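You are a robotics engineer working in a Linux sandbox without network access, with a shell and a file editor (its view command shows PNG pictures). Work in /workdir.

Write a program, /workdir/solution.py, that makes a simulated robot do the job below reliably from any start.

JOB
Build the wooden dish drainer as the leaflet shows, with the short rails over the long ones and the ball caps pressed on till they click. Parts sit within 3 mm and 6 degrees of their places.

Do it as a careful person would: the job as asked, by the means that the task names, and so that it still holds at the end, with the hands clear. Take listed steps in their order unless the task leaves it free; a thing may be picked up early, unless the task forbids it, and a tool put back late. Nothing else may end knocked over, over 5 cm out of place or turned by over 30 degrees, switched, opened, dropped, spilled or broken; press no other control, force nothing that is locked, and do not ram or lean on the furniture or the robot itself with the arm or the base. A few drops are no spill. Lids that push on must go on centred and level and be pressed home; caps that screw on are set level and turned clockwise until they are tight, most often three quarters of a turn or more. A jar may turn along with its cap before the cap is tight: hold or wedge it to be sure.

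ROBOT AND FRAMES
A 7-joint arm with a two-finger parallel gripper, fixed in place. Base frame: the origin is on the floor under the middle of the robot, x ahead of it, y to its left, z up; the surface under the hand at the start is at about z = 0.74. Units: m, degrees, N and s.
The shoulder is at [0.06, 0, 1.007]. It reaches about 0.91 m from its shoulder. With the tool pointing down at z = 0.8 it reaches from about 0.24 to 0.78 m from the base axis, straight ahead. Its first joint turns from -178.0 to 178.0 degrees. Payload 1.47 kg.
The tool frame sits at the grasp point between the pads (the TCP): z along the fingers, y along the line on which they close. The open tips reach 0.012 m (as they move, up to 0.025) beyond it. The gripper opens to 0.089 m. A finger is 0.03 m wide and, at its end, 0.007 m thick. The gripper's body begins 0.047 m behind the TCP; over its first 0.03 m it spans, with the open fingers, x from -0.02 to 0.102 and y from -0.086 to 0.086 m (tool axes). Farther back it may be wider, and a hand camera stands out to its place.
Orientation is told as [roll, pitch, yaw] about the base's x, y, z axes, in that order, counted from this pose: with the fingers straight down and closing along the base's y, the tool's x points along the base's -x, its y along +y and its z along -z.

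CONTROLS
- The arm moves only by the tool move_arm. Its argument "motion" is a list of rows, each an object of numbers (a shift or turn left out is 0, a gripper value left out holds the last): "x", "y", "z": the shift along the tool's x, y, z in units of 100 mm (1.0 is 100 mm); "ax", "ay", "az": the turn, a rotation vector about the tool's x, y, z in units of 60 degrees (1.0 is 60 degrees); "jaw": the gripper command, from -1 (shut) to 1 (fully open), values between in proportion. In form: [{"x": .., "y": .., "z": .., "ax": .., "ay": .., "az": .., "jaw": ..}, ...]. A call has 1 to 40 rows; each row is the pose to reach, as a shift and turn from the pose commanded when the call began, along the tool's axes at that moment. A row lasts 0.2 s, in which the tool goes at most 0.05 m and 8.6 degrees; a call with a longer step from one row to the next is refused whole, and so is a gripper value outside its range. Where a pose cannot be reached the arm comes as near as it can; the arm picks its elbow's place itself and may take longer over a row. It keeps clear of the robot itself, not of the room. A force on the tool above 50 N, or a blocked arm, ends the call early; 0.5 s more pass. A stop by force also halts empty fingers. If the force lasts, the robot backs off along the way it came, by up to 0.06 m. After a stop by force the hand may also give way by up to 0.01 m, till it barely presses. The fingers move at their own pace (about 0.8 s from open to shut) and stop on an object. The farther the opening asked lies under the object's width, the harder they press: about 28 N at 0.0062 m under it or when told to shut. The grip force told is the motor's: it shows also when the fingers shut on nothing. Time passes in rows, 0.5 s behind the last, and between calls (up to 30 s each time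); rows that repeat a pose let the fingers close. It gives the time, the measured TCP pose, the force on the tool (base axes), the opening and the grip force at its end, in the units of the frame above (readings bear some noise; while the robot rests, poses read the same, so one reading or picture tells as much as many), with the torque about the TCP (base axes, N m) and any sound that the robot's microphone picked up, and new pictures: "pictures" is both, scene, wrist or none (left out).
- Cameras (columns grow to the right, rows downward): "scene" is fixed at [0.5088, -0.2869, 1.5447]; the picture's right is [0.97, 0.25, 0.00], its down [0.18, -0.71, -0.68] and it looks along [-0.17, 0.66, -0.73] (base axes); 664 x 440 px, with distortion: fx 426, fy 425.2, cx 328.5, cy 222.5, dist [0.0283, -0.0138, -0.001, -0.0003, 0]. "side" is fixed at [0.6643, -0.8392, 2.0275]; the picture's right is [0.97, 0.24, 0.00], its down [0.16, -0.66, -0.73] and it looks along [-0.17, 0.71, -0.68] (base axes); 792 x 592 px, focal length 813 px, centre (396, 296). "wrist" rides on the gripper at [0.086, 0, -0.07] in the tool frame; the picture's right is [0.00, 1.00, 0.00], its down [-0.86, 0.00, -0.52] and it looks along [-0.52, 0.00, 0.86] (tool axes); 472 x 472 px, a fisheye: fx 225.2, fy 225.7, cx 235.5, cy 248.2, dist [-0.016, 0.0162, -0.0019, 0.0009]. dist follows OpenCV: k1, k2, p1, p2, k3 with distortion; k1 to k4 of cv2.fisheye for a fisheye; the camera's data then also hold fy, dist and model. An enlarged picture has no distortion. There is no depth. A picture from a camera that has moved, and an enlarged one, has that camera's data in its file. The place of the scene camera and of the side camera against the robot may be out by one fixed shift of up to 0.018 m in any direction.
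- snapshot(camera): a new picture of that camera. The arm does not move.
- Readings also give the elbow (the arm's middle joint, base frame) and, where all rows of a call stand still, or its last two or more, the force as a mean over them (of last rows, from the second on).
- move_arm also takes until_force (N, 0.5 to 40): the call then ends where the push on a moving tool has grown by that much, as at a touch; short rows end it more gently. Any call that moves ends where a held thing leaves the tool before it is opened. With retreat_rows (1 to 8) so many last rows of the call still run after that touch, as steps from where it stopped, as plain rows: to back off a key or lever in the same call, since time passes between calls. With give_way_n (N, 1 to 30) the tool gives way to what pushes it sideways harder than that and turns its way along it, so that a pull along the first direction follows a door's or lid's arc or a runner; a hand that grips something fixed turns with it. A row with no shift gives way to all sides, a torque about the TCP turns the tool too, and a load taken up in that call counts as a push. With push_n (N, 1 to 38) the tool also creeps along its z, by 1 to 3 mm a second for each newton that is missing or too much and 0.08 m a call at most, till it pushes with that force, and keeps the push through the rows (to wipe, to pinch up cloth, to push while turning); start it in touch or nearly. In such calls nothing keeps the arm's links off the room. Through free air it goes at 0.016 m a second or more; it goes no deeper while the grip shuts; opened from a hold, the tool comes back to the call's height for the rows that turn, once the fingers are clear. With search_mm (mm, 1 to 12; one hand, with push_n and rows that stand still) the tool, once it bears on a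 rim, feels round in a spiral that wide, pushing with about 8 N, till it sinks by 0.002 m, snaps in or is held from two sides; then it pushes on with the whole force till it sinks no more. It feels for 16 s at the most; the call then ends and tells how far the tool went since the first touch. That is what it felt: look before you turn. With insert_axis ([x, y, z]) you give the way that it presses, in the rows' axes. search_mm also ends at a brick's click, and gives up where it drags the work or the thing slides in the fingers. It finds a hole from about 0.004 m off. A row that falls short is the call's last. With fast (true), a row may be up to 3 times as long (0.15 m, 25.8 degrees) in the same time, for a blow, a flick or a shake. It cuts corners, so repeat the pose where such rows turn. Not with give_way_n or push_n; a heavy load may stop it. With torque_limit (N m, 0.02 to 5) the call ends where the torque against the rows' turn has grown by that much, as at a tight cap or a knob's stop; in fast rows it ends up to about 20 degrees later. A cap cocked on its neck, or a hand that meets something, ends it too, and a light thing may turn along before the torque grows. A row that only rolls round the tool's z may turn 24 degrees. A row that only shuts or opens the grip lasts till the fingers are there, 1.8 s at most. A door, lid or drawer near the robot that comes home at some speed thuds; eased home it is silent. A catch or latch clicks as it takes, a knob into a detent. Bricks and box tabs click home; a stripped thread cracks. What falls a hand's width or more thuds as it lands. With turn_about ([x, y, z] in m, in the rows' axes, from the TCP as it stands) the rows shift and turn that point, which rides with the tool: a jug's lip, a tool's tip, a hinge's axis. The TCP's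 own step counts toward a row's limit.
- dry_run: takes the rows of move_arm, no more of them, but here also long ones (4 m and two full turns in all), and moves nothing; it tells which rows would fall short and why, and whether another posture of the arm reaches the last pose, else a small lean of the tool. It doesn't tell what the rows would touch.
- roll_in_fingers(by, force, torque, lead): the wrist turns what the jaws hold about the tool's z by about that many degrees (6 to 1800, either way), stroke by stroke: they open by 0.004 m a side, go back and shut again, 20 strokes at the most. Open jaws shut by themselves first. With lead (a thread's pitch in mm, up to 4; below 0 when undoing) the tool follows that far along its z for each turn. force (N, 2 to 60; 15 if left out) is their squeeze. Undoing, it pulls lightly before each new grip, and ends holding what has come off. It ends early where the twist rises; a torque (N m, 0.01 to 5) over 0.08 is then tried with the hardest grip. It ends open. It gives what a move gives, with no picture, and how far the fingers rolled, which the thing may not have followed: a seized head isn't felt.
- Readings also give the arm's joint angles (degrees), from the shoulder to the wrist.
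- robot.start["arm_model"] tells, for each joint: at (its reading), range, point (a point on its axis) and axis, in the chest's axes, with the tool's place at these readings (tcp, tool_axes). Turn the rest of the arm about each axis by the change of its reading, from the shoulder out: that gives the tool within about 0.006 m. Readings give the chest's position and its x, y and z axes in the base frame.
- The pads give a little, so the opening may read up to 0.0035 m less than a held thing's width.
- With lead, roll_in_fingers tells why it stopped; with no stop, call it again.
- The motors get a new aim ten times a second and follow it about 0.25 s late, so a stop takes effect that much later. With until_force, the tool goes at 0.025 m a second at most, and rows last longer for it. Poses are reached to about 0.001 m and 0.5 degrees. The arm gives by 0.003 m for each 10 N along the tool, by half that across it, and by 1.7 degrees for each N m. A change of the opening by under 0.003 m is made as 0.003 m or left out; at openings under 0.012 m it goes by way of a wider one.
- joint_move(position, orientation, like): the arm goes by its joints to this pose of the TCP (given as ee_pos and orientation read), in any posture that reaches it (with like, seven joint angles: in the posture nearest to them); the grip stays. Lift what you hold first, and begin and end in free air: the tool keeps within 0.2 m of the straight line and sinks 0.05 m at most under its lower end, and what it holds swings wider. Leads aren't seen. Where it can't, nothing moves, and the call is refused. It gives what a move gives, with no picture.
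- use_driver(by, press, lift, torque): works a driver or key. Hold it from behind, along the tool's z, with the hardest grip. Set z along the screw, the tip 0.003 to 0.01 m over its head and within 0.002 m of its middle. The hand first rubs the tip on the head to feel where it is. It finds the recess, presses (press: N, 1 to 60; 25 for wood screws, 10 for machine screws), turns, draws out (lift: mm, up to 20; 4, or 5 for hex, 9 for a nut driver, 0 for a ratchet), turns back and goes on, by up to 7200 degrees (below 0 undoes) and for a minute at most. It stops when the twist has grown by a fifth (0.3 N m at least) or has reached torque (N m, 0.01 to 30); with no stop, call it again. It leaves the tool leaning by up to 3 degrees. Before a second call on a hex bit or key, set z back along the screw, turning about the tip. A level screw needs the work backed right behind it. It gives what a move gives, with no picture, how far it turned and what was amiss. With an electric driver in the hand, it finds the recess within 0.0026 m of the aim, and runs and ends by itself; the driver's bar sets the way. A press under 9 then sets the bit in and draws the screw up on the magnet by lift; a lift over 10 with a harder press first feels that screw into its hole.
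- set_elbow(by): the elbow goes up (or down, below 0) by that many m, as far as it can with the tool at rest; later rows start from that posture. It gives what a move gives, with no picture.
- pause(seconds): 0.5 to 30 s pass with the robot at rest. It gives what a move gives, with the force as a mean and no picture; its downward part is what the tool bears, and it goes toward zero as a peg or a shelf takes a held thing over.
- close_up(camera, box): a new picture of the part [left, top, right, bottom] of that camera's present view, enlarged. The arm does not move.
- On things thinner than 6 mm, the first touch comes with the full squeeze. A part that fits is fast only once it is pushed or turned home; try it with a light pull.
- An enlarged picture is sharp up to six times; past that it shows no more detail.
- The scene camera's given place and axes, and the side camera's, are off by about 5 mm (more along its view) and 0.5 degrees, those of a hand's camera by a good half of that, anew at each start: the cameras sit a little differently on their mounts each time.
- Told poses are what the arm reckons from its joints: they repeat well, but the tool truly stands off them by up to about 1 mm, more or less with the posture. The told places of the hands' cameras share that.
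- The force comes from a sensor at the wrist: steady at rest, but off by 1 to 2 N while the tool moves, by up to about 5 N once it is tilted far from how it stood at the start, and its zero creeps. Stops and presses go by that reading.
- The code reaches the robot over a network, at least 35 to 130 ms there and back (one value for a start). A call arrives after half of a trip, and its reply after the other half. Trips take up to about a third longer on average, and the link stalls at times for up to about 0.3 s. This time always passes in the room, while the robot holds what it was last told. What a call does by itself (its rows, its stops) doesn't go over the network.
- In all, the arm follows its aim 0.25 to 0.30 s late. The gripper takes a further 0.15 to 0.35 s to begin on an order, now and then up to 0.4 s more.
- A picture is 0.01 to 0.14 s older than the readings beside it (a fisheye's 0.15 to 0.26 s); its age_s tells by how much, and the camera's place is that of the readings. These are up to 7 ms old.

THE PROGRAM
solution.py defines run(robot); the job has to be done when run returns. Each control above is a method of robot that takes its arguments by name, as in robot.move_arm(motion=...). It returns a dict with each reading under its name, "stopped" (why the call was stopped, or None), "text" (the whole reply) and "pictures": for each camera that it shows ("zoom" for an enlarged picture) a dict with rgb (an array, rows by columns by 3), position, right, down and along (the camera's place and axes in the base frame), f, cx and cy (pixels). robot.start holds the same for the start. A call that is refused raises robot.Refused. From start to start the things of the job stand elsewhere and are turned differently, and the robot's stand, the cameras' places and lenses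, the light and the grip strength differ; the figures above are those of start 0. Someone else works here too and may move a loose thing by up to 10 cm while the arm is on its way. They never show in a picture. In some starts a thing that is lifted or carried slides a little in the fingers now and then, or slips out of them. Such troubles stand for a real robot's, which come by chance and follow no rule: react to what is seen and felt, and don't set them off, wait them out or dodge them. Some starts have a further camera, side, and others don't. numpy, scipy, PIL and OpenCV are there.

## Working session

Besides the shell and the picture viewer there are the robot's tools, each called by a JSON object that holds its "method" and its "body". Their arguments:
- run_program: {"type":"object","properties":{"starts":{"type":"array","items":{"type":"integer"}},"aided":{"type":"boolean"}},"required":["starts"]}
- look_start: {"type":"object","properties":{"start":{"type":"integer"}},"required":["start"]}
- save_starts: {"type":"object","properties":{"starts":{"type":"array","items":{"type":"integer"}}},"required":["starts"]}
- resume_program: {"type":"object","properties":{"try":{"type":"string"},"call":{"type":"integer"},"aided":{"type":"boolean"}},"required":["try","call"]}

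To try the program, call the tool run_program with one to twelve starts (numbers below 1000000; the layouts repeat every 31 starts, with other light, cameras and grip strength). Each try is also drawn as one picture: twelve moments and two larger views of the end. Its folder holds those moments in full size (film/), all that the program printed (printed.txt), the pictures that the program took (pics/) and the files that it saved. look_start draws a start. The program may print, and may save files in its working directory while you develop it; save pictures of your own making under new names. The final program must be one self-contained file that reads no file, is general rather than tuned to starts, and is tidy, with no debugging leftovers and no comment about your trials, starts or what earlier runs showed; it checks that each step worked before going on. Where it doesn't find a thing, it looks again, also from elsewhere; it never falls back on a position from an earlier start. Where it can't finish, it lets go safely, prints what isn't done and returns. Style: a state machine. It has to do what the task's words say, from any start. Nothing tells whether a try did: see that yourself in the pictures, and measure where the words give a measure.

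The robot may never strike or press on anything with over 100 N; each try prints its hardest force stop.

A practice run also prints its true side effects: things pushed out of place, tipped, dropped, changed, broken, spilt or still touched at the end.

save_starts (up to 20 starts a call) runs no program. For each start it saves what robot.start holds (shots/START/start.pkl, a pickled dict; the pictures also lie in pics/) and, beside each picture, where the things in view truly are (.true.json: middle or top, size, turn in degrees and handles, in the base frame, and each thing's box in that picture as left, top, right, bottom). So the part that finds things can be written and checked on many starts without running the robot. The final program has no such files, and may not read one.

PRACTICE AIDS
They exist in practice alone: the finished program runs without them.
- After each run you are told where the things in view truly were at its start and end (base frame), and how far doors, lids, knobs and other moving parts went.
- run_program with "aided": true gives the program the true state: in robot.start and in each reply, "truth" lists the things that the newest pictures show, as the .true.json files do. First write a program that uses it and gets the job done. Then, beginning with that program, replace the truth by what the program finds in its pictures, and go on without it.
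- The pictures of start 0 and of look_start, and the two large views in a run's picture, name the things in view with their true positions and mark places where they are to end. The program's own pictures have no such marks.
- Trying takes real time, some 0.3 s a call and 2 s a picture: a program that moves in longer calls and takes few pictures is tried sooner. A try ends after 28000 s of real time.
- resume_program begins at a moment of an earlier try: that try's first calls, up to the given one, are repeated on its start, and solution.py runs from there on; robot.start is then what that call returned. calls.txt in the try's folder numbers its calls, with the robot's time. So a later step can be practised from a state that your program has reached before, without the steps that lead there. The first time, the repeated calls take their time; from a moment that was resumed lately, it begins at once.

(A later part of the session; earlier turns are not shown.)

```bash
cd /workdir && cat dev/s6_pilot.py
```

```text
# ---------------------------------------------------------------- planning moves

class Setback(Exception):
    """A step could not be carried out as planned."""


# The tool pose for taking a part, its width there, the opening to come with, and where to set it down, if anywhere.
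Plan = namedtuple("Plan", "cost hold width opening rest", defaults=(np.inf, None, None, None, None))

# A way for a part to slide, and where to push it: at `contact`, or up to `play` beside that.
Push = namedtuple("Push", "cost way length contact play")

# A move of the shut fingers, with the shift that it should give to a part.
Stroke = namedtuple("Stroke", "start end shift is_rolling")


class Pilot:
    """Chooses tool poses that keep clear of things, and takes the arm from one to the next."""

    HEADROOM = 0.02
    LEANS = np.arange(-30, 91, 5)
    GRADE_COST = (np.inf, 50.0, 8.0, 2.5, 0.6, 0.0)

    def __init__(self, arm, world):
        self.arm, self.world = arm, world
        self.load = self.grip = self.width = None
        self.rng = np.random.default_rng(0)

    def holds(self):
        return abs(self.arm.gap - self.width) < 0.004

    def check_load(self):
        if not self.holds():
            raise Setback(f"a {self.load.kind.name} slipped out of the fingers")

    def let_go(self):
        self.load.pose = self.arm.pose @ self.grip
        self.arm.grip(self.load.kind.opening)
        self.load = None

    def cloud(self, *gaps):
        """Points on the hand at some openings, in the tool frame."""
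        return skin([box for gap in gaps for box in hand_boxes(gap)])

    def carried_boxes(self):
        """The hand and its load, in the tool frame."""
        load = [box.moved(self.grip) for box in self.load.kind.boxes] if self.load else []
        return hand_boxes(self.arm.gap) + load

    def lifted(self, pose, cloud, relief):
        """The pose raised until it is in free air."""
        return pose.shifted(max(0.0, self.HEADROOM - relief.headroom(pose(cloud))) * Z)

    def cost(self, pose, cloud, relief, rise):
        """How awkward a pose is, with a straight lift by `rise`; infinite if it is not to be used."""
        if pose.R[2, 2] > -0.1 or abs(pose.R[2, 1]) > 0.45 or relief.headroom(pose(cloud), 0) < 0:
            return np.inf
        low = self.arm.posture(pose)
        if not low.possible:
            return np.inf
        high = self.arm.posture(pose.shifted(rise * Z))
        if not high.possible or relief.headroom(low.spine()) < 0.09:
            return np.inf
        strain = max(0.0, max(low.span, high.span) - 0.615) * 100 + max(0.0, 30 - min(low.bend, high.bend)) / 10
        strain += abs(low.roll) / 120 + low.swivel / 60 + (0 if low.easy and high.easy else 25)
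        return strain + self.GRADE_COST[relief.grade(pose(cloud))]

    def best_hold(self, kind, pose, grasp, cloud, relief, rise):
        """The cheapest (cost, tool pose) for a grasp on a part at a pose, over the part's symmetries."""
        tools = [pose @ spin @ grasp.tool for spin in kind.spins]
        return min(((self.cost(tool, cloud, relief, rise), tool) for tool in tools), key=lambda option: option[0])

    def plan(self, part, goal):
        """How to take a part: straight to `goal` if that goes well, or else to a place from where it does."""
        best = self.plan_seating(part, goal)
        for slack, worth_trying in ((part.kind.opening - part.kind.width, 25), (0.005, 100)):
            if best.cost > worth_trying:
                best = min(best, self.plan_shift(part, slack), key=lambda plan: plan.cost)
        return best

    def plan_seating(self, part, goal):
        """The plan for taking a part so that it can also be put at `goal`."""
        kind, best = part.kind, Plan()
        cloud, relief = self.cloud(kind.width, kind.opening), self.world.relief(part)
        for grasp in sorted(kind.grasps, key=lambda grasp: grasp.cost):
            cost = grasp.cost + (30 + part.tilt if kind is CAP and part.tilt > 1 else 0)
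            if cost < best.cost:
                taking, tool = self.best_hold(kind, part.pose, grasp, cloud, relief, 0.07)
                if cost + taking < best.cost:
                    cost += taking + self.best_hold(kind, goal, grasp, cloud, relief, 0.07)[0]
                    best = min(best, Plan(cost, tool, kind.width, kind.opening), key=lambda plan: plan.cost)
        return best

    def plan_shift(self, part, slack):
        """The plan for setting a part down elsewhere, as upright as can be, with the fingers `slack` wider than it."""
        kind, best, options = part.kind, Plan(), []
        relief, narrow = self.world.relief(part), slack < 0.01
        clouds = {width: self.cloud(width, width + slack) for width in {grasp.width for grasp in kind.shifts}}
        for pose, grasps in [(part.pose, kind.shifts), (CAP.pose_at(part.middle, Z), CAP.scoops)][:1 + (kind is CAP)]:
            for grasp in grasps:
                cost, tool = self.best_hold(kind, pose, grasp, clouds[grasp.width], relief, 0.06)
                if np.isfinite(cost):
                    grip = grasp.tool.inverse() if pose is part.pose else tool.inverse() @ part.pose
                    tilts = angle_between(tool_axes(0, self.LEANS) @ grip.R[:, 2], Z)
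                    options += [(cost + grasp.cost + 10 * narrow + kind.unrest(tilt) + abs(lean) / 30,
                                 tool, grasp.width, grip, lean) for lean, tilt in zip(self.LEANS, tilts)]
        cloud = self.cloud(kind.width, kind.opening)
        for cost, tool, width, grip, lean in sorted(options, key=lambda option: option[0])[:150]:
            if cost < best.cost - 1:
                extra, rest = self._resting_place(part, grip, lean, cloud, relief)
                best = min(best, Plan(cost + extra, tool, width, width + slack, rest), key=lambda plan: plan.cost)
        return best

    def plan_push(self, part):
        """A level stroke of the shut fingers that frees a part, or None."""
        cloud, relief = skin(hand_boxes(0.0), 0.007), self.world.relief()
        for push in sorted(self._pushes(part), key=lambda push: push.cost):
            for stroke in self._strokes(part, push):
                start, end = stroke.start, stroke.end
                if (relief.headroom(start(cloud), 1) > 0.001
                        and all(self.arm.posture(pose).easy for pose in (start, end, start.shifted(0.06 * Z)))
                        and all(self.world.clearance(start(cloud) + t * (end.p - start.p), part).min() > 0.0015
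                                for t in np.linspace(1, 0, 3 + int(start.gap_to(end)[0] / 0.006)))):
                    return stroke
        return None

    def _strokes(self, part, push):
        """Random strokes for a push: those that roll a ball under the finger tips, then those against a part's side."""
        rng, shift = self.rng, push.length * push.way
        for _ in range(80 * (part.kind is CAP)):
            axes = turn(level(rng.uniform(0, 360)), rng.uniform(0, 6)) @ tool_axes(rng.uniform(0, 360))
            if np.all(np.abs(shift @ axes)[:2] < [0.026, 0.0125]):
                start = Pose(part.middle + (CAP.width / 2 + 0.004) * Z - shift / 2 - tip_reach(0.0) * axes[:, 2], axes)
                yield Stroke(start, start.shifted(2 * shift - 0.004 * Z), shift, True)
        for steepest in np.repeat((5, 15, 25, 35, 50), (100, 100, 150, 300, 300)):
            contact = push.contact + rng.uniform(-1, 1) * min(1, steepest / 35) * push.play
            touch = self._fingers_at(contact + rng.uniform(-0.009, 0.003) * Z, push.way, steepest)
            overhang = max(0.0, -touch.R[:, 2] @ push.way)
            if overhang < steepest / 50:
                start = touch.shifted(-rng.uniform(0.006, 0.011 + 0.04 * overhang) * push.way)
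                yield Stroke(start, touch.shifted(shift), shift, False)

    def _pushes(self, part):
        """The pushes along which a part is free to slide."""
        kind, world, axis = part.kind, self.world, part.pose.R @ part.kind.axis
        cloud, relief, floor = self.cloud(kind.width + 0.005), world.relief(part), world.floor()
        stations = part.middle + np.outer(kind.spine[0], axis)
        least = np.minimum(world.clearance(stations, part), kind.spine[1]) - 0.002
        pose, grasps = (CAP.pose_at(part.middle, Z), CAP.scoops) if kind is CAP else (part.pose, kind.shifts)
        holds = [pose @ spin @ grasp.tool for grasp in grasps for spin in kind.spins if grasp.width == kind.width]
        holds = [tool for tool in holds if tool.R[2, 2] < -0.7 and abs(tool.R[2, 1]) < 0.45]
        holds = [holds[i] for i in self.rng.permutation(len(holds))[:600]]
        hands = np.reshape([tool(cloud) for tool in holds], (-1, len(cloud), 3))
        farthest = max(0.05, world.outlying(part.middle))
        for way in level(bearing(axis) + np.arange(0, 360, 15)):
            if kind is CAP or abs(way @ axis) < 0.3:
                touch = part.middle - kind.width / 2 * way, (kind.length / 2 - 0.003) * axis * (kind is not CAP)
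            elif abs(way @ axis) > 0.85:
                touch = part.middle - np.sign(way @ axis) * kind.length / 2 * axis, 0.0
            else:
                continue
            for length in (0.012, 0.02, 0.03, 0.045, 0.07, 0.11, 0.17)[:5 if kind is CAP else 7]:
                path, goal = stations + np.linspace(0, length, 20)[:, None, None] * way, part.middle + length * way
                if np.any(world.clearance(path, part) < least) or world.outlying(goal) > farthest:
                    break
                free = np.flatnonzero(np.all(hands[..., 2] > relief.ground(hands + length * way) + 0.001, 1))
                costs = [self.cost(holds[i].shifted(length * way), cloud, relief, 0.06) for i in free[:20]]
                cost = min(costs + [200 - 600 * length]) + 60 / (1 + len(free)) + 60 * length + self.rng.uniform(0, 3)
                if floor.ground(goal) < floor.ground(part.middle) - 0.005:
                    cost += 60 if way @ unit(goal - self.arm.shoulder) < -0.3 else 10
                yield Push(cost, way, length, *touch)

    def _fingers_at(self, point, way, steepest):
        """A random pose of the shut hand whose leading tip edge lies across a point.

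        It leans outward as far as the arm's reach demands, and by up to `steepest` to any side.
        """
        quarter, out = self.rng.integers(4), (point - self.arm.shoulder) * [1, 1, 0]
        lean = (np.clip(300 * (np.linalg.norm(out) - 0.69), 0, 60) * level(bearing(out) - 90)
                + self.rng.uniform(0, steepest) * level(self.rng.uniform(0, 360)))
        axes = turn(unit(lean), np.linalg.norm(lean)) @ tool_axes(bearing(way) + 90 * quarter)
        ahead = (X, Y, -X, -Y)[quarter]
        edge = (ahead + self.rng.uniform(-0.8, 0.8) * np.cross(Z, ahead)) * [0.015, 0.007, 0] + tip_reach(0.0) * Z
        return Pose(point - axes @ edge, axes)

    def plan_rest(self):
        """The tool pose that sets the load down safely, as it sits in the hand now; or None."""
        kind = self.load.kind
        cloud, relief = self.cloud(kind.width, kind.opening), self.world.relief(self.load)
        tilts = {lean: angle_between(tool_axes(0, lean) @ self.grip.R[:, 2], Z) for lean in range(-30, 91)}
        for lean in sorted(tilts, key=lambda lean: (kind.unrest(tilts[lean]), abs(lean))):
            rest = self._resting_place(self.load, self.grip, lean, cloud, relief)[1]
            if rest:
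                return rest
        return None

    def _resting_place(self, part, grip, lean, cloud, relief):
        """The cheapest (cost, tool pose) that sets a held part down with the tool at a lean."""
        kind, best = part.kind, (np.inf, None)
        held = Pose(R=tool_axes(0, lean)) @ grip
        spots = [(0.0, spot) for spot in self.world.cups()] if kind is CAP else []
        if kind is not CAP or angle_between(held.R[:, 2], Z) < 16:
            spots += [(4.0, spot) for base in self.world.bases for spot in base.pose(base.spots)]
        stance = Pose(kind.sag(held.R @ kind.axis).max() * Z - held(kind.middle), tool_axes(0, lean))
        drop = np.clip(0.0015 - stance(cloud)[:, 2].min(), 0, 0.005 * (kind is CAP))
        body = grip(skin(kind.boxes)) if kind is not CAP else grip(kind.middle[None])
        for cost, spot in spots:
            cost += 4 * np.linalg.norm(spot - part.middle) + 300 * drop
            if cost < best[0] and relief.ground(spot, 3) < spot[2] + 0.001:
                for heading in range(0, 360, 20):
                    tool = Pose(spot + drop * Z, turn(Z, heading)) @ stance
                    if relief.headroom(tool(body), 2) > -0.003:
                        best = min(best, (cost + self.cost(tool, cloud, relief, 0.06), tool), key=lambda o: o[0])
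        return best

    def placing_pose(self, goal):
        """The tool pose that puts the load, as it sits in the hand now, at `goal`; or None."""
        kind = self.load.kind
        cloud, relief = self.cloud(kind.width, kind.opening), self.world.relief(self.load)
        tools = [goal @ spin @ self.grip.inverse() for spin in kind.spins]
        costs = [self.cost(tool, cloud, relief, 0.06) for tool in tools]
        return tools[np.argmin(costs)] if np.isfinite(min(costs)) else None

    def pressing_pose(self, cap):
        """The most upright tool pose that sets the shut finger tips on a cap."""
        cloud, relief = self.cloud(0.0), self.world.relief(cap)
        options = [self.best_hold(CAP, cap.pose, grasp, cloud, relief, 0.04) for grasp in CAP.presses]
        return min(options, key=lambda option: option[0] + angle_between(option[1].R[:, 2], -Z) / 5)[1]

    def aligned(self, goal):
        """The tool pose, nearest the present one, that puts the load at `goal`."""
        spin = (goal.inverse() @ self.arm.pose @ self.grip).yaw
        spin = spin if self.load.kind.is_round else 180 * round(spin / 180)
        return goal @ Pose(R=turn(Z, spin)) @ self.grip.inverse()

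    def is_ready(self, goal):
        """Whether only a small turn of the tool is left to line the load up with `goal`."""
        return self.arm.pose.gap_to(self.aligned(goal))[1] < 4

    def route(self, goal, cloud, relief):
        """Rows that swing the tool round the base to `goal`, over whatever stands between; or None."""
        start, end = self.arm.polar(self.arm.aim), self.arm.polar(goal)
        end[0] = start[0] + wrap(end[0] - start[0])
        t = np.linspace(0, 1, 31)[:, None]
        for pull in (0.0, 0.15, 0.4, 0.7, 1.0):
            path = start + t * (end - start)
            homing = pull * np.sin(np.pi * t).clip(0) ** 0.7
            path[:, 1:2] += homing * (0.46 - path[:, 1:2])
            path[:, 3:5] *= 1 - homing ** 2
            floor = np.array([self.lifted(self.arm.from_polar(point), cloud, relief).p[2] for point in path])
            floor = np.minimum(np.maximum.accumulate(floor), np.maximum.accumulate(floor[::-1])[::-1])
            path[:, 2] = np.maximum(floor, np.maximum(np.r_[floor[0], floor[:-1]], np.r_[floor[1:], floor[-1]]))
            path = np.vstack([start, path, end])
            poses = [self.arm.from_polar(point) for point in path]
            if all(self.arm.posture(pose).possible for pose in poses[1:]):
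                return self._pace(path, poses)
        return None

    def _pace(self, path, poses):
        """Cuts a path into rows, starting and ending gently."""
        steps = np.array([a.gap_to(b) for a, b in zip(poses, poses[1:])]) / [0.03, 6.5]
        marks = np.r_[0, np.cumsum(steps.max(1) + 1e-6)]
        count = int(marks[-1]) + 3
        speed = np.minimum(1, np.minimum(np.arange(1, count + 1), np.arange(count, 0, -1)) / 2.5)
        times = np.cumsum(speed) / speed.sum() * marks[-1]
        return [self.arm.from_polar(point) for point in np.array([np.interp(times, marks, c) for c in path.T]).T]

    def travel(self, goal, gap=None):
        """Goes to the free air at or over a pose and comes to rest there, opening the fingers to `gap`."""
        cloud = skin(self.carried_boxes() + (hand_boxes(gap) if gap else []))
        relief = self.world.relief(self.load)
        goal = self.lifted(goal, cloud, relief)
        rows = self.route(goal, cloud, relief)
        if rows is None:
            raise Setback("no free way")
        if gap:
            self.arm.set_gap(gap)
        stopped = self.arm.run(rows + [goal] * 2)
        if stopped:
            raise Setback(stopped)
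        self.arm.resync()

    def rise(self, least=0.0):
        """Straight up into free air."""
        start = self.arm.aim.shifted(least * Z)
        goal = self.lifted(start, skin(self.carried_boxes()), self.world.relief(self.load))
        stopped = self.arm.line(goal, 0.012, rest=2)
        if stopped:
            raise Setback(stopped)
        self.arm.resync()
```

```bash
cd /workdir && cat dev/s7_eyes.py
```

```text
# ---------------------------------------------------------------- searching for loose parts

class Clues:
    """What a view shows that the known things do not explain: edge directions and green."""

    CHANNELS = np.array([[0.33, 2, -1], [0.33, 0, 2], [0.33, -2, -1]], np.float32)

    def __init__(self, view, low_solids, decoys):
        self.view = view
        smooth = cv2.GaussianBlur(view.rgb, (0, 0), 0.8)
        dy, dx = np.gradient(np.log(smooth + 12) @ self.CHANNELS, axis=(0, 1))
        xx, yy, xy = (np.sum(product, -1) for product in (dx * dx, dy * dy, dx * dy))
        scale = xx + yy + 0.01 ** 2 + cv2.GaussianBlur(np.minimum(xx + yy, 0.05 ** 2), (0, 0), 4)

        red, green, blue = np.moveaxis(smooth, -1, 0)
        self.green = np.clip(((green - np.maximum(red, blue)) / (green + 20) - 0.02) / 0.1, 0, 1)
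        self.green[self._cover(decoys) > 0] = np.nan

        covered = self._cover(view.screens[len(low_solids):])
        wires = np.vstack([box.wires(150) for box in low_solids])
        wires = wires[view.inside(view.project(wires)) & ~view.hidden(wires)]
        for pixel, size in zip(view.project(wires), view.pixel_size(wires)):
            cv2.circle(covered, pixel.round().astype(int).tolist(), min(3, 1 + round(0.001 / size)), 1, -1)
        self.field = np.dstack([xx - yy, 2 * xy]) * ((1 - covered) / scale)[..., None]

    def _cover(self, boxes):
        """The pixels that show any of some boxes."""
        view = self.view
        pixels = np.stack(np.meshgrid(np.arange(0, view.width, 2), np.arange(0, view.height, 2)), -1) + 0.5
        ground = view.on_plane(pixels, TABLE)
        covered = np.any([box.hides(view.eye, ground) for box in boxes], 0)
        return cv2.dilate(covered.astype(np.uint8).repeat(2, 0).repeat(2, 1), np.ones((3, 3)))

    def edge_match(self, points, tangents, blur):
        """From -1 to 1: how well the picture shows edges along `tangents` at `points`, give or take `blur` pixels."""
        field = cv2.GaussianBlur(self.field, (0, 0), blur) * np.hypot(1, blur / 1.5)
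        field /= np.maximum(1, np.linalg.norm(field, axis=-1, keepdims=True))
        pixels = self.view.project(points)
        dx, dy = np.moveaxis(unit(self.view.project(points + 0.002 * tangents) - pixels), -1, 0)
        found = np.nan_to_num(self.view.lookup(pixels, field.astype(np.float32)))
        return found[..., 0] * (dy * dy - dx * dx) - found[..., 1] * 2 * dx * dy

    def greenness(self, points):
        return self.view.lookup(self.view.project(points), self.green)


class Search:
    """Finds a part in whatever way it stands or lies, by scoring many placements and refining the best."""

    STAGES = ((1.0, 400), (1.0, 200), (0.75, 100), (0.5, 50), (0.35, 30), (0.2, 20), (0.1, 12))
    BLANK = 0.25

    def __init__(self, kind, clues, floor, tops, rng):
        self.kind, self.clues, self.floor, self.tops, self.rng = kind, clues, floor, tops, rng

    def score(self, middles, axes, blur):
        total = 0
        for clue in self.clues:
            points, tangents, weights = self.kind.outline(middles, axes, clue.view.eye)
            match = clue.edge_match(points, tangents, blur / clue.view.pixel_size(middles.mean(0)))
            total += self.BLANK + np.sum(weights * np.where(weights < 0, match.clip(0), match - self.BLANK), 1)
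            inside = middles[:, None] + np.linspace(-0.35, 0.35, 4)[:, None] * self.kind.length * axes[:, None]
            total += 0.4 * (np.nan_to_num(clue.greenness(inside)).mean(1) - 0.5) * self.kind.is_green
        afloat = middles[:, 2] - self.kind.resting_height(self.tops, middles, axes)
        return total / len(self.clues) - 5 * np.clip(afloat - 0.005, 0, 1)

    def run(self, centre, spread):
        """The best placements (score, pose) within about `spread` of `centre`, best first."""
        kind, rng = self.kind, self.rng
        blur, count = (0.0008, 12000) if kind is CAP else (0.002, 60000)
        middles = centre + rng.normal(size=(count, 3)) * spread * rng.uniform(0.05, 1.3, (count, 1))
        axes = kind.likely_axes(rng, count)
        if kind is not CAP:
            middles[:, 2] = np.where(rng.random(count) < 0.85, kind.resting_height(self.floor, middles, axes),
                                     kind.resting_height(self.tops, middles, axes))
        for fineness, keep in self.STAGES:
            scores = self.score(middles, axes, blur * fineness)
            order = np.argsort(0.02 * np.linalg.norm((middles - centre)[:, :2], axis=1) / max(spread, 0.03) - scores)
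            cells = np.round(np.column_stack([middles[order, :2] / 0.012, axes[order] * 4])).astype(int)
            kept = order[np.sort(np.unique(cells, axis=0, return_index=True)[1])[:keep]]
            found = [(scores[i], kind.pose_at(middles[i], axes[i])) for i in kept[:12]]
            middles, axes = self._scatter(middles[kept], axes[kept], blur * fineness)
        return sorted(found, key=lambda option: -option[0])

    def _scatter(self, middles, axes, blur):
        """Copies of placements, all but the first of each shaken a little."""
        kind, rng, copies = self.kind, self.rng, 6000 // len(middles)
        middles, axes = np.repeat(middles, copies, 0), np.repeat(axes, copies, 0)
        shake = rng.random((len(middles), 1)) * blur
        shake[::copies] = 0
        slide = axes * rng.normal(size=shake.shape) * kind.length * 45
        middles = middles + shake * (1.5 * rng.normal(size=middles.shape) + slide)
        axes = unit(axes + shake * rng.normal(size=axes.shape) * 3 / kind.length)
        axes[(rng.random(len(axes)) < 0.1) & (shake[:, 0] > 0)] *= -1
        if kind is not CAP:
            middles[:, 2] = np.maximum(middles[:, 2], kind.resting_height(self.floor, middles, axes) - 0.002)
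        return middles, axes


def find_balls(clues, points):
    """Those of some points that are the middles of green balls, clearest first."""
    points = points[np.any([np.nan_to_num(clue.greenness(points)) > 0.4 for clue in clues], 0)]
    total, weight, found = np.zeros(len(points)), 0.0, []
    for clue in clues if len(points) else ():
        sight = unit(points - clue.view.eye)
        across = unit(np.cross(sight, X))
        ring = level(np.arange(0, 360, 36.0))[:, :2] @ np.stack([across, np.cross(sight, across)], 1)
        inner, outer = (clue.greenness(points[:, None] + radius * ring) for radius in (0.0095, 0.018))
        inner[clue.view.hidden(points[:, None] + 0.0095 * (ring - sight[:, None]))] = np.nan
        trust = np.isfinite(inner).mean(1) ** 2 * np.minimum(1, 0.0025 / clue.view.pixel_size(points)) ** 2
        inner = np.nansum(inner, 1) / np.isfinite(inner).sum(1).clip(1)
        total, weight = total + trust * (inner - np.nan_to_num(outer).mean(1)), weight + trust
    scores = total / (weight + 0.25)
    for i in np.argsort(-scores):
        if scores[i] > 0.4 and all(np.linalg.norm(points[i] - other) > 0.023 for other in found):
            found.append(points[i])
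            dbg('ball', points[i], scores[i])
    return found


# ---------------------------------------------------------------- looking

class Eyes:
    """Takes pictures with the wrist camera and measures things in them."""

    def __init__(self, robot, arm, world, pilot):
        self.robot, self.arm, self.world, self.pilot = robot, arm, world, pilot
        self.fix = np.zeros(6)
        self.mount = arm.pose.inverse() @ View(robot.start["pictures"]["wrist"], self.fix).told
        self.rng = pilot.rng

    def screen(self, views, *sought):
        """Tells views what stands in their way, leaving out the parts that are being looked for."""
        solids = self.world.solids(self.pilot.load, *sought)
        for view in views:
            view.screens = solids + (view.hand if self.pilot.load in sought else view.hand + view.load)
        return views

    def _view(self, picture):
        view = View(picture, self.fix)
        boxes = [box.moved(self.arm.pose) for box in self.pilot.carried_boxes()]
        count = len(hand_boxes(0.0))
        view.hand, view.load = boxes[:count], boxes[count:]
        return self.screen([view])[0]

    def wide(self):
        return self._view(self.robot.snapshot(camera="wrist")["pictures"]["wrist"])

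    def close(self, wide, points, margin):
        """An enlarged picture of the part of a wide view that shows some points."""
        pixels = wide.project(points)
        low, high = pixels.min(0), pixels.max(0)
        half = np.clip((high - low).max() / 2 + margin / wide.pixel_size(np.mean(points, 0)), 40, 115)
        middle = np.clip((low + high) / 2, half + 1, wide.width - half - 1)
        box = [float(value) for value in (*(middle - half), *(middle + half))]
        return self._view(self.robot.close_up(camera="wrist", box=box)["pictures"]["zoom"])

    def look(self, margin, *groups):
        """A wide view, and a close one of each group of points."""
        wide = self.wide()
        return [wide] + [self.close(wide, np.array(points), margin) for points in groups]

    def aimed_at(self, target, twist, lean, distance, above=0.0, aside=0.0):
        """The tool pose that shows a target from a distance, some degrees above and beside the picture's middle."""
        axes = tool_axes(bearing(target - self.arm.shoulder) + twist, lean)
        return Pose(target - axes @ self.mount(distance * turn(X, above) @ turn(Y, aside) @ Z), axes)

    def vantage(self, target, earlier, distance, sought):
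        """A reachable pose with a clear sight of a target, from a side unlike those of `earlier` views."""
        pilot = self.pilot
        cloud, relief = skin(pilot.carried_boxes() + hand_boxes(FULL_GAP)), self.world.relief(pilot.load)
        screens = [box for box in self.world.solids(pilot.load, sought) if 0.002 < box.distance(target) < 0.2]
        rim = target + 0.012 * np.vstack([np.eye(3), -np.eye(3)[:2]])
        best, choice = np.inf, None
        for twist, lean, further, above, aside in self.rng.uniform([-140, -15, 0, 0, -25], [140, 35, 1, 30, 25], (400, 5)):
            pose = self.aimed_at(target, twist, lean, distance + 0.15 * further ** 2, above, aside)
            eye = pose(self.mount.p)
            apart = min([angle_between(eye - target, view.eye - target) for view in earlier], default=60)
            cost = (max(0, 60 - apart) ** 2 / 500 + 1.5 * further ** 2 + np.hypot(above, aside) / 40
                    + max(0, 30 - angle_between(eye - target, Z)) / 30 + self.arm.aim.gap_to(pose)[1] / 120)
            if cost < best and self.arm.posture(pose).easy and relief.headroom(pose(cloud)) > pilot.HEADROOM:
                cost += 8 * np.mean(np.any([box.hides(eye, rim) for box in screens], 0))
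                if cost < best:
                    best, choice = cost, pose
        if choice is None:
            raise Setback("there is nowhere to look from")
        return choice

    def circle(self, target, distance, sought, details):
        """Wide views of a target from three sides, each followed by close views of what `details(wide)` names."""
        views = []
        for _ in range(3):
            self.pilot.travel(self.vantage(target, views, distance, sought), FULL_GAP)
            wide = self.wide()
            views += [wide] + [self.close(wide, points, 0.015) for points in details(wide)]
        return views

    def spot(self, part, wide):
        """The points of a part to enlarge. A ball is first looked up in the wide view, as it may have rolled."""
        balls = self.balls([wide], part.middle, 0.03, part) if part.kind is CAP else []
        if balls:
            part.pose = CAP.pose_at(balls[0], Z)
        return part.ends()

    def calibrate(self, views):
        """Finds how the camera really sits on the hand, from views of the board from several sides."""
        for reach in (0.006, 0.003, 0.0015):
            board, sightings = self.world.board.pose, []
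            for view in views:
                _, seen, points = observe_edges(view, place_edges(BOARD_EDGES, board), reach)
                noise = 2000 * np.maximum(view.pixel_size(points[seen]) * 0.3, reach / 8)
                sightings.append((view.told, BOARD_EDGES[seen], unit(points[seen] - view.eye) @ view.pose.R, noise))

            def moved_board(values):
                return board.nudged(np.array([values[6], values[7], 0, 0, 0, values[8]]))

            def errors(values):
                found = [values[:6] / [3, 3, 3, 0.3, 0.3, 0.3]]
                for told, edges, rays, noise in sightings:
                    camera, placed = told.nudged(values[:6]), place_edges(edges, moved_board(values))
                    found.append(edge_errors(camera.p, rays @ camera.R.T, placed) / noise)
                return np.concatenate(found)

            values = least_squares(errors, np.r_[self.fix, 0, 0, 0], loss="soft_l1").x
            self.fix, self.world.board.pose = values[:6], moved_board(values)
            for view in views:
                view.pose = view.told.nudged(self.fix)

    def find_base(self, base, views, centre, half, yaws=range(0, 360, 3)):
        """Searches for the board or a tray. Returns the search's score and the fit of the best place."""
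        edges = self.world.edges(base)
        for view in views:
            view.screens = view.hand + view.load
        score, pose = search_flat(views, edges, base.top, centre, half, yaws, 0.004)[0]
        fit = Fit(lambda eye: edges, pose, views, [8, 8, 0, 0, 0, 3], (0.008, 0.003, 0.0015))
        dbg('found', base.name, score, fit.share, fit.pose.p, fit.pose.yaw)
        return score, fit

    def track(self, base, views):
        """Brings the pose of the board or a tray up to date. False if the views speak against it being there."""
        views = [view for view in views if np.linalg.norm((view.eye - base.pose.p)[:2]) < 0.33]
        if not views:
            return True
        edges = self.world.edges(base)
        sought = [part for part in self.world.parts if part.base is base and base is not self.world.board]
        fit = Fit(lambda eye: edges, base.pose, self.screen(views, *sought), [1, 1, 0, 0, 0, 0.2], (0.002, 0.001))
        if fit.in_sight < 60:
            return True
        rivals = [Fit(lambda eye: edges, base.pose, views, [8, 8, 0, 0, 0, 3], (0.005, 0.002, 0.001))]
        if rivals[0].share < 0.33:
            rivals.append(self.find_base(base, views, base.pose.p, 0.13, base.pose.yaw + np.arange(-60, 61, 3))[1])
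        for rival in rivals:
            if rival.share > 0.3 and rival.support > max(50, 1.25 * fit.support + 10):
                fit = rival
        dbg(base.name, (base.pose.inverse() @ fit.pose).p * 1000, wrap(fit.pose.yaw - base.pose.yaw), fit.support, fit.share)
        if fit.share > 0.22:
            self.world.move(base, fit.pose)
        return fit.share > 0.22

    def fit_part(self, part, views, spread, reaches, frame=None, start=None):
        return Fit(part.kind.edges, start or part.pose, self.screen(views, part), spread, reaches, frame)

    def is_astray(self, part, views):
        """Whether views speak against a part being in its seat."""
        fit = self.fit_part(part, views, [1, 1, 2, 1, 1, 0], (0.003, 0.0015))
        dbg('final', part.kind.name, fit.change, fit.support, fit.share, dbg_truth(part.kind.name, fit.pose(part.kind.middle)))
        return fit.in_sight > 30 and (fit.share < 0.25 or np.linalg.norm(fit.change[:3]) > 3)

    def fit_load(self, views):
        """How the load sits in the hand: as it was taken, unless a slide explains the pictures clearly better."""
        part, tool = self.pilot.load, self.arm.pose
        part.pose = tool @ self.pilot.grip
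        stayed = self.fit_part(part, views, [0.5, 0.5, 0.5, 0.3, 0.3, 0.3], (0.0015, 0.0008), tool)
        swing = 0.45 / part.kind.length
        slides = [(x, 0, z, 0, pitch, 0) for z in (0, 4, 8) for x, pitch in ((0, 0), (4, 0), (-4, 0), (0, swing), (0, -swing))]
        slid = max((self.fit_part(part, views, [2, 0.5, 2, 0.3, swing / 2, 0.3], (0.003, 0.0015, 0.0008), tool,
                                  tool.nudged(np.array(slide)) @ self.pilot.grip) for slide in slides),
                   key=lambda fit: fit.support)
        dbg_fit('stayed', part, views, stayed)
        if slid.support > 1.15 * stayed.support + 4:
            dbg_fit('SLID', part, views, slid)
        return slid if slid.support > 1.15 * stayed.support + 4 else stayed

    def target(self, seat, views):
        """Where a seat is. A cap's seat follows the tip of its pin, as the post has some play."""
        pose = self.world.board.pose @ seat.pose
        if seat.kind is CAP:
            post = min((part for part in self.world.parts if part.kind is POST),
                       key=lambda part: np.linalg.norm(part.middle - pose.p))
            fit = self.fit_part(post, views, [0.5, 0.5, 0, 1, 1, 0], (0.002, 0.001, 0.0006))
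            dbg_fit('pin', post, views, fit)
            if fit.share > 0.25:
                pose = Pose(at_height(fit.pose(POST.height * Z), pose.p[2]), pose.R)
        return pose

    def clues(self, views, *sought):
        low, decoys = self.world.low_solids(), self.world.decoys(*sought)
        return [Clues(view, low, decoys + view.hand) for view in self.screen(views, *sought)]

    def search(self, part, views, centre, spread):
        """The likeliest placements (score, pose) of a part near `centre`."""
        search = Search(part.kind, self.clues(views, part), self.world.floor(), self.world.relief(part), self.rng)
        return search.run(centre, spread)

    def socketed(self, part, views, centre, radius):
        """How well views show a part in each socket within `radius` of `centre`: (share, pose)."""
        spread, reaches = [0.5, 0.5, 0.3, 0.5, 0.5 if part.kind.is_round else 0.1, 0], (0.002, 0.001)
        if part.kind is CAP:
            spread, reaches = [0.7, 0.7, 5, 2, 2, 0], (0.006, 0.003, 0.001)
        return [(self.fit_part(part, views, spread, reaches, start=pose).share, pose)
                for pose in self.world.sockets(part.kind, centre, radius)]

    def candidates(self, part, views, centre):
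        """Places (promise, pose) where wide views seem to show a lost part."""
        kind = part.kind
        if kind is CAP:
            balls = self.balls(views, centre, 0.4, part)
            return [(-np.linalg.norm(ball - centre), CAP.pose_at(ball, Z)) for ball in balls]
        spread = [3, 3, 3, 3, 3, 0 if kind.is_round else 2]
        return ([(score + 0.3 * self.fit_part(part, views, spread, (0.003, 0.0015), start=pose).share, pose)
                 for score, pose in self.search(part, views, centre, 0.07) if score > 0.3]
                + [option for option in self.socketed(part, views, centre, 0.08) if option[0] > 0.3])

    def measure(self, part, views):
        """The pose of a roughly known part, which may stand or lie in any way; None if it is not there."""
        kind = part.kind
        searched = [view for view in views if (view.model is None) == (kind is CAP)]
        found = self.search(part, searched, part.middle, 0.004 if kind is CAP else 0.02)
        swing = 8 if kind is CAP else 3
        spread = [3, 3, 3, swing, swing, 0 if kind.is_round else 2]
        fits = [(score, self.fit_part(part, views, spread, (0.003, 0.0015, 0.001)[kind is CAP:],
                                      pose @ Pose(kind.middle), pose)) for score, pose in found[:4]]
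        score, fit = max(fits, key=lambda option: option[0] + 0.5 * option[1].share)
        dbg('measure', score, [(round(float(s), 2), round(angle_between(p.R[:, 2], Z))) for s, p in found[:7]], fit.doubt)
        dbg_fit('study', part, views[1::2] if kind.is_round else views[::3], fit)
        for share, pose in self.socketed(part, views, part.middle, 0.015):
            dbg('socket', share)
            if share > max(0.28, 0.85 * fit.share):
                return pose
        if score < 0.3 or fit.share < 0.3:
            return None
        middle, axis = fit.pose(kind.middle), fit.pose.R @ kind.axis
        axis = -axis if kind.is_reversible and axis[2] < 0 else axis
        is_upright = kind.is_round and angle_between(axis, Z) < (8 if kind is CAP else 2)
        return kind.pose_at(middle, Z if is_upright else axis)

    def balls(self, views, centre, half, *sought):
        """The middles of the ball caps that lie, or sit on a post, within `half` of `centre`."""
        points = ground_grid(centre, half, 0.0, 0.003).reshape(-1, 3)
        points[:, 2] = self.world.floor().ground(points) + CAP.width / 2
        perched = [pose(CAP.middle) for pose in self.world.sockets(CAP, centre, half)]
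        return find_balls(self.clues(views, *sought), np.vstack([points] + perched))
```

```bash
cd /workdir && cat dev/s8_job.py
```

```text
# ---------------------------------------------------------------- the job

class Job:
    """The state machine. Each state is a method that returns the next state, or None at the end."""

    SETBACKS_PER_STEP, SHIFTS_PER_STEP, PRESSES_PER_CAP, INSPECTIONS = 24, 14, 3, 3

    def __init__(self, robot):
        self.robot = robot
        self.arm, self.world = Arm(robot), World()
        self.pilot = Pilot(self.arm, self.world)
        self.eyes = Eyes(robot, self.arm, self.world, self.pilot)
        self.seat = self.part = self.hold = self.rest = self.target = None
        self.setbacks = self.shifts = self.misses = self.jams = self.presses = self.inspections = 0
        self.felt_home = False
        self.last_seen, self.hunts = None, 0
        self.trouble, self.dead_ends, self.flaws = "", [], []

    def run(self):
        state = self.find_board
        while state:
            dbg('==', state.__name__, self.part and self.part.kind.name, self.arm.reply['time_s'], self.arm.joints)
            try:
                state = state()
            except (Setback, self.robot.Refused, ValueError, IndexError, cv2.error) as error:
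                dbg('SETBACK', repr(error), '' if isinstance(error, Setback) else traceback.format_exc())
                self.trouble = str(error)
                self.setbacks += 1
                if self.setbacks > self.SETBACKS_PER_STEP + 2:
                    state = self.report
                else:
                    state = self.recover

    # -- getting to know the table

    def overlook(self, heading, radius=0.40):
        return Pose(at_height(self.arm.shoulder + radius * level(heading), 1.1), tool_axes(heading, 18))

    def find_board(self):
        """Finds the board in the first pictures, or else by looking round, and confirms it from above."""
        arm, board = self.arm, self.world.board
        heading = bearing(arm.pose.p - arm.shoulder)
        if self.setbacks:
            heading = (0, 50, -50, 100, -100)[(self.setbacks - 1) % 5]
            arm.jump(self.overlook(heading))
            views = [self.eyes.wide()]
        else:
            views = [View(picture, np.zeros(6)) for picture in self.robot.start["pictures"].values()]
        found = [search_flat([view], BOARD_EDGES, BOARD_TOP, arm.shoulder + 0.3 * level(heading), 0.65,
                             np.arange(0, 360, 3), 0.004)[0] for view in views]
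        guess = max(found, key=lambda option: option[0])[1]
        arm.jump(self.overlook(bearing(guess.p - arm.shoulder), 0.38))
        arm.run([arm.aim] * 2)
        score, fit = self.eyes.find_base(board, [self.eyes.wide()], guess.p, 0.12)
        if score < 0.4:
            raise Setback("the board is not in sight")
        board.pose = fit.pose
        return self.survey

    def survey(self):
        """Calibrates the camera on the board and maps the leaflet, the trays and the loose parts."""
        world, eyes = self.world, self.eyes
        middle = world.board.pose.p
        heading = bearing(middle - self.arm.shoulder)
        views = []
        for side in (0, 38, -38):
            self.pilot.travel(self.overlook(heading + side + 9 * np.sin(2 * self.setbacks)))
            views.append(eyes.wide())
        world.leaflet = search_flat(views, LEAFLET_EDGES, TABLE, middle + 0.22 * level(heading), 0.25,
                                    heading + np.arange(-150, -29, 3), 0.005, tint=(0, 0, 1))[0][1]
        near = []
        for twist, lean in ((-80, 0), (80, 0), (0, 14)):
            self.pilot.travel(eyes.aimed_at(middle, twist, lean, 0.27))
            near += eyes.look(0.01, world.board.pose([(x, y, 0) for x, y in CORNER_HOLES]))
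        eyes.calibrate(views + near)
        dbg('fix', eyes.fix, world.board.pose.p, world.board.pose.yaw)
        if not eyes.track(world.board, near):
            raise Setback("the board has moved")
        for tray in (world.peg_tray, world.rail_tray):
            score, fit = eyes.find_base(tray, views, middle, 0.5)
            if score < 0.3 or fit.share < 0.3:
                raise Setback(f"the {tray.name} is not in sight")
            tray.pose = fit.pose
        world.stock()

        views += near[::2]
        pot = Part(POT, world.peg_tray.pose @ Pose(TRAY_POT), status=ROUGH)
        pot.pose = eyes.search(pot, views[:3], pot.middle, 0.06)[0][1]
        world.parts.append(pot)
        dbg('pot', pot.pose.p, pot.tilt, dbg_truth('pot', pot.middle))
        world.parts += [Part(CAP, CAP.pose_at(ball, Z), status=ROUGH) for ball in eyes.balls(views, middle, 0.55)[:4]]
        return self.choose

    def choose(self):
        """Takes up the leaflet's next step."""
        if self.part and self.part.seat and self.part.kind is CAP and not self.part.is_pressed:
            return self.press_cap
        seat = next(iter(self.world.empty_seats()), None)
        if seat is None:
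            return self.inspect
        if seat is not self.seat:
            self.seat, self.part = seat, None
            self.setbacks = self.shifts = self.misses = self.jams = self.presses = 0
            self.dead_ends, self.arm.clicked = [], False
            self.arm.raise_elbow()
        if self.part is None or self.part.seat:
            loose = [part for part in self.world.parts if part.kind is seat.kind and not part.seat]
            if loose:
                self.part = min(loose, key=lambda part: np.linalg.norm(part.middle - self.world.board.pose.p))
            else:
                self.part = Part(seat.kind, self.world.peg_tray.pose)
                self.world.parts.append(self.part)
                self.lose(self.part.pose)
        return {KNOWN: self.approach, ROUGH: self.study, LOST: self.hunt}[self.part.status]

    # -- finding a part

    def lose(self, pose):
        """Notes that the part has to be searched for."""
        part = self.part
        part.pose, part.status, part.seat = pose, LOST, None
        if self.last_seen is None:
            self.last_seen, self.hunts = at_height(part.middle, TRAY_TOP + 0.02), 0

    def hunt(self):
        """Searches for a part that was dropped or moved: where it was last seen, and by turns all round there."""
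        part, eyes = self.part, self.eyes
        centre = self.last_seen + 0.17 * level(137.0 * self.hunts) * (self.hunts > 1 and self.hunts % 4 != 1)
        self.hunts += 1
        views = eyes.circle(centre, 0.26, part, lambda wide: [])
        if part.base and not eyes.track(part.base, views):
            part.base = None
        eyes.track(self.world.board, views)
        found = eyes.candidates(part, views, centre)
        dbg('hunt', centre, [(round(s, 2), p(part.kind.middle).round(3)) for s, p in found[:4]])
        if not found:
            raise Setback(f"a {part.kind.name} cannot be found")

        def promise(option):
            middle = option[1](part.kind.middle)
            return option[0] - 0.15 * sum(np.linalg.norm(middle - point) < 0.03 for point in self.dead_ends)

        part.pose, part.status = max(found, key=promise)[1], ROUGH
        return self.study

    def study(self):
        """Looks closely at a part from three sides, to learn just how it stands or lies."""
        part, kind, eyes = self.part, self.part.kind, self.eyes
        views = eyes.circle(part.middle, 0.16 if kind is CAP else 0.22, part, lambda wide: eyes.spot(part, wide))
        eyes.track(self.world.board, views)
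        pose = eyes.measure(part, views)
        if pose is None:
            self.dead_ends.append(part.middle)
            self.lose(part.pose)
            raise Setback(f"a {kind.name} is not where it was")
        part.pose, part.status, self.last_seen = pose, KNOWN, None
        part.seat = self.world.seat_under(part)
        part.base = self.world.board if part.seat else None
        return self.choose

    # -- handling a part

    def approach(self):
        """Chooses a grasp, goes over it and checks the part's place from there."""
        part, kind = self.part, self.part.kind
        if self.shifts > self.SHIFTS_PER_STEP:
            self.trouble = f"a {kind.name} cannot be brought into a good hold"
            return self.withdraw
        cost, hold, self.pilot.width, opening, self.rest = self.pilot.plan(part, self.world.board.pose @ self.seat.pose)
        if hold is None or self.misses >= 3:
            return self.push
        dbg('shift' if self.rest else 'hold', cost, self.arm.polar(hold), opening)
        self.misses += 1
        self.pilot.travel(hold, opening)
        views = self.eyes.look(kind.width, *part.ends())
        frame = Pose(part.middle)
        spread = [3, 3, 0, 0, 0, 0 if kind.is_round and part.tilt < 1 else 2]
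        fit = self.eyes.fit_part(part, views, spread, (0.005, 0.002, 0.001), frame)
        dbg_fit('approach', part, views, fit)
        if fit.share < 0.3:
            part.status = ROUGH
            raise Setback(f"a {kind.name} is not where it was")
        self.hold, part.pose = fit.pose @ part.pose.inverse() @ hold, fit.pose
        return self.pick

    def push(self):
        """Pushes a part that lies too tight to be taken out into the open."""
        arm, part = self.arm, self.part
        stroke = self.pilot.plan_push(part)
        self.shifts, self.misses, part.status = self.shifts + 1, 0, ROUGH
        if stroke is None:
            raise Setback(f"a {part.kind.name} lies where the hand cannot get at it")
        start, end, shift, is_rolling = stroke
        dbg('PUSH', is_rolling, part.middle, shift * 1000, arm.polar(start))
        self.pilot.travel(start)
        arm.grip(0)
        if arm.line(start, 0.005, rest=2, until_force=5):
            raise Setback(f"the hand met something on its way to a {part.kind.name}")
        if is_rolling:
            idle = arm.force
            arm.line(start.shifted(-0.008 * Z), 0.002, until_force=2)
            arm.line(arm.aim.shifted(2 * shift), 0.002, push_n=3, insert_axis=(-arm.aim.R[2]).tolist())
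            dbg('   pushed', arm.reply['stopped'], (arm.pose.p - end.p) * 1000, arm.force - idle)
            arm.ease(idle)
        else:
            stopped = arm.line(end, 0.005, rest=1, until_force=6)
            dbg('   pushed', stopped and stopped[:20], (arm.pose.p - end.p) * 1000, arm.force)
            shift = shift + (arm.pose.p - end.p) * [1, 1, 0]
            arm.line(start, 0.008)
        part.pose, part.base = part.pose.shifted(shift), None
        self.pilot.rise()
        return self.study

    def pick(self):
        arm, part = self.arm, self.part
        part.status = ROUGH
        arm.line(Pose(at_height(self.hold.p, arm.aim.p[2] - 0.005), self.hold.R), 0.005)
        stopped = arm.line(self.hold, 0.005, rest=1, until_force=6)
        dbg('down', stopped, (arm.pose.p - self.hold.p) * 1000, arm.force)
        if stopped and arm.pose.p[2] - self.hold.p[2] > 0.002:
            raise Setback(f"the hand met something on its way to a {part.kind.name}")
        grip = arm.pose.inverse() @ part.pose
        arm.grip(0)
        dbg('shut', arm.gap, arm.force, arm.torque)
        if not self.pilot.holds():
            arm.grip(max(arm.gap, self.pilot.width) + 0.005)
            raise Setback(f"the fingers missed a {part.kind.name}")
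        self.pilot.load, self.pilot.grip = part, grip.shifted(-grip(part.kind.middle)[1] * Y)
        part.base, part.status, self.misses = None, KNOWN, 0
        self.pilot.rise(0.03)
        return self.set_down if self.rest else self.carry

    def set_down(self):
        """Puts the load on a free spot, from where it can be taken in a better way."""
        arm, part = self.arm, self.part
        self.pilot.travel(self.rest)
        self.shifts += 1
        stopped = arm.line(self.rest.shifted(-0.006 * Z), 0.003, until_force=3)
        dbg('rest', stopped, (arm.pose.p - self.rest.p) * 1000, arm.force)
        self.pilot.let_go()
        part.status = ROUGH
        self.pilot.rise()
        return self.study

    def carry(self):
        goal = self.pilot.placing_pose(self.world.board.pose @ self.seat.pose)
        if goal is None:
            self.rest = self.pilot.plan_rest()
            raise Setback(f"a {self.part.kind.name} cannot be brought to its place as it is held")
        dbg('goal', self.arm.polar(goal))
        self.pilot.travel(goal.shifted((self.seat.entry + (0.025 if self.part.kind is CAP else 0.012)) * Z))
        return self.align

    def align(self):
        """Measures the board and the load in the same pictures."""
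        arm, part, kind, seat, board = self.arm, self.part, self.part.kind, self.seat, self.world.board
        part.pose, before = arm.pose @ self.pilot.grip, board.pose
        groups = part.ends()
        if kind.is_round:
            groups = [[part.pose.p, (board.pose @ seat.pose)(seat.entry * Z)], [part.pose(kind.height * Z)]]
        views = self.eyes.look(kind.width, *groups)
        if not self.eyes.track(board, views):
            raise Setback("the board is not where it was")
        if before.gap_to(board.pose)[0] > 0.008:
            return self.carry
        self.pilot.grip = arm.pose.inverse() @ self.eyes.fit_load(views).pose
        self.target = self.eyes.target(seat, views)
        return self.insert if self.pilot.is_ready(self.target) else self.carry

    def insert(self):
        """Lowers the load by feel. If it catches on the rim, it is pressed lightly and left to find its way."""
        arm, seat = self.arm, self.seat
        goal = self.pilot.aligned(self.target)
        arm.line(goal.shifted((seat.entry + 0.008) * Z), 0.005)
        arm.line(goal.shifted((seat.entry + 0.003) * Z), 0.003, rest=2)
        idle = arm.force
        stopped = arm.line(goal.shifted(-0.008 * Z), 0.003, until_force=5)
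        dbg('in', (stopped or '')[:30], (arm.pose.p - goal.p) * 1000, arm.force - idle)

        def height():
            self.pilot.check_load()
            return arm.pose.p[2] - goal.p[2]

        if height() > 0.003:
            arm.press(9, 8, give_way_n=1.5)
            dbg('PRESS', arm.reply['stopped'], (arm.pose.p - goal.p) * 1000, arm.force - idle)
            arm.ease(idle)
        if height() > seat.entry - 0.005 and self.jams:
            arm.press(8, 3, search_mm=4)
            dbg('SEARCH', arm.reply['stopped'], (arm.pose.p - goal.p) * 1000, arm.force - idle)
            arm.ease(idle)
        if height() > seat.entry - 0.005:
            self.jams += 1
            raise Setback(f"a {self.part.kind.name} does not go in")
        self.felt_home = abs(height()) < 0.0025
        return self.release

    def release(self):
        """Lets go and checks that the part sits in its place. A cap is checked by touch, as it is pressed."""
        part, board = self.part, self.world.board
        self.pilot.let_go()
        part.pose, part.status = board.pose @ self.seat.pose, ROUGH
        self.pilot.rise()
        part.base = board
        if part.kind is not CAP:
            views = self.eyes.look(0.03, *part.ends())
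            self.eyes.track(board, views)
            shares = [share for share, _ in self.eyes.socketed(part, views, part.middle, 0.005)]
            dbg('seated', part.kind.name, *shares)
            if max(shares, default=0) < 0.35 or not self.felt_home:
                return self.study
        part.seat, part.status = self.seat, KNOWN
        return self.choose

    def press_cap(self):
        """Presses on a seated cap with the shut fingers till it clicks."""
        arm, cap = self.arm, self.part
        tool = self.pilot.pressing_pose(cap)
        self.pilot.travel(tool)
        arm.grip(0)
        arm.line(tool.shifted(0.011 * Z), 0.005, rest=2)
        idle = arm.force
        arm.line(tool.shifted(-0.008 * Z), 0.002, until_force=3)
        dbg('touch', (arm.pose.p - tool.p) * 1000, arm.clicked)
        if arm.pose.p[2] < tool.p[2] - 0.005:
            self.lose(cap.pose)
            raise Setback("a ball cap is not felt on its post")
        arm.press(22, 10)
        if not arm.clicked:
            arm.press(34, 10)
        dbg('CLICK', arm.clicked, (arm.pose.p - tool.p) * 1000, arm.force - idle)
        arm.ease(idle)
        self.pilot.rise()
        self.presses += 1
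        cap.is_pressed = arm.clicked or self.presses >= self.PRESSES_PER_CAP
        if cap.is_pressed and not arm.clicked:
            self.flaws.append("a ball cap did not click")
        return self.choose

    # -- setbacks and the end

    def recover(self):
        """Gets the hand into free air, finds out whether it still has its load, and takes up the step again."""
        arm, pilot = self.arm, self.pilot
        arm.wait(1.0)
        if pilot.load and not pilot.holds():
            self.lose(arm.pose @ pilot.grip)
            pilot.load = None
            arm.wait(2.0)
        arm.resync()
        pilot.rise()
        if self.setbacks > self.SETBACKS_PER_STEP:
            return self.give_up
        if not self.world.parts:
            return self.find_board
        if pilot.load and self.jams >= 3:
            self.rest, self.jams = pilot.plan_rest(), 1
        if pilot.load:
            return self.set_down if self.rest else self.carry
        return self.choose

    def inspect(self):
        """Looks the finished drainer over from three sides, and goes back to a peg or pot that is out of place."""
        world = self.world
        self.inspections += 1
        views = self.eyes.circle(world.board.pose(0.05 * Z), 0.27, None, lambda wide: [])
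        self.eyes.track(world.board, views)
        astray = [part for part in world.parts if part.seat and self.eyes.is_astray(part, views)]
        unpinned = [part for part in astray if part.kind in (PEG, POT)]
        if unpinned and self.inspections < self.INSPECTIONS:
            for part in unpinned:
                part.seat, part.status = None, ROUGH
            return self.choose
        self.flaws += [f"a {part.kind.name} seems out of place" for part in astray]
        return self.withdraw

    def give_up(self):
        """Sets down what the hand holds."""
        if self.pilot.load:
            self.rest = self.pilot.plan_rest() or self.arm.aim
            self.pilot.travel(self.rest)
            self.arm.line(self.arm.aim.shifted(-0.2 * Z), 0.005, until_force=3)
            self.pilot.let_go()
            self.pilot.rise()
        return self.withdraw

    def withdraw(self):
        self.pilot.travel(self.overlook(bearing(self.arm.pose.p - self.arm.shoulder), 0.34), FULL_GAP)
        return self.report

    def report(self):
        missing = [seat.kind.name for seat in self.world.empty_seats()]
        if missing:
            counts = ", ".join(f"{missing.count(name)} x {name}" for name in dict.fromkeys(missing))
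            self.flaws.append(f"{counts} still to be fitted ({self.trouble})")
        print(f"Not done: {'; '.join(self.flaws)}." if self.flaws else "The dish drainer is built.")


def run(robot):
    Job(robot).run()
```

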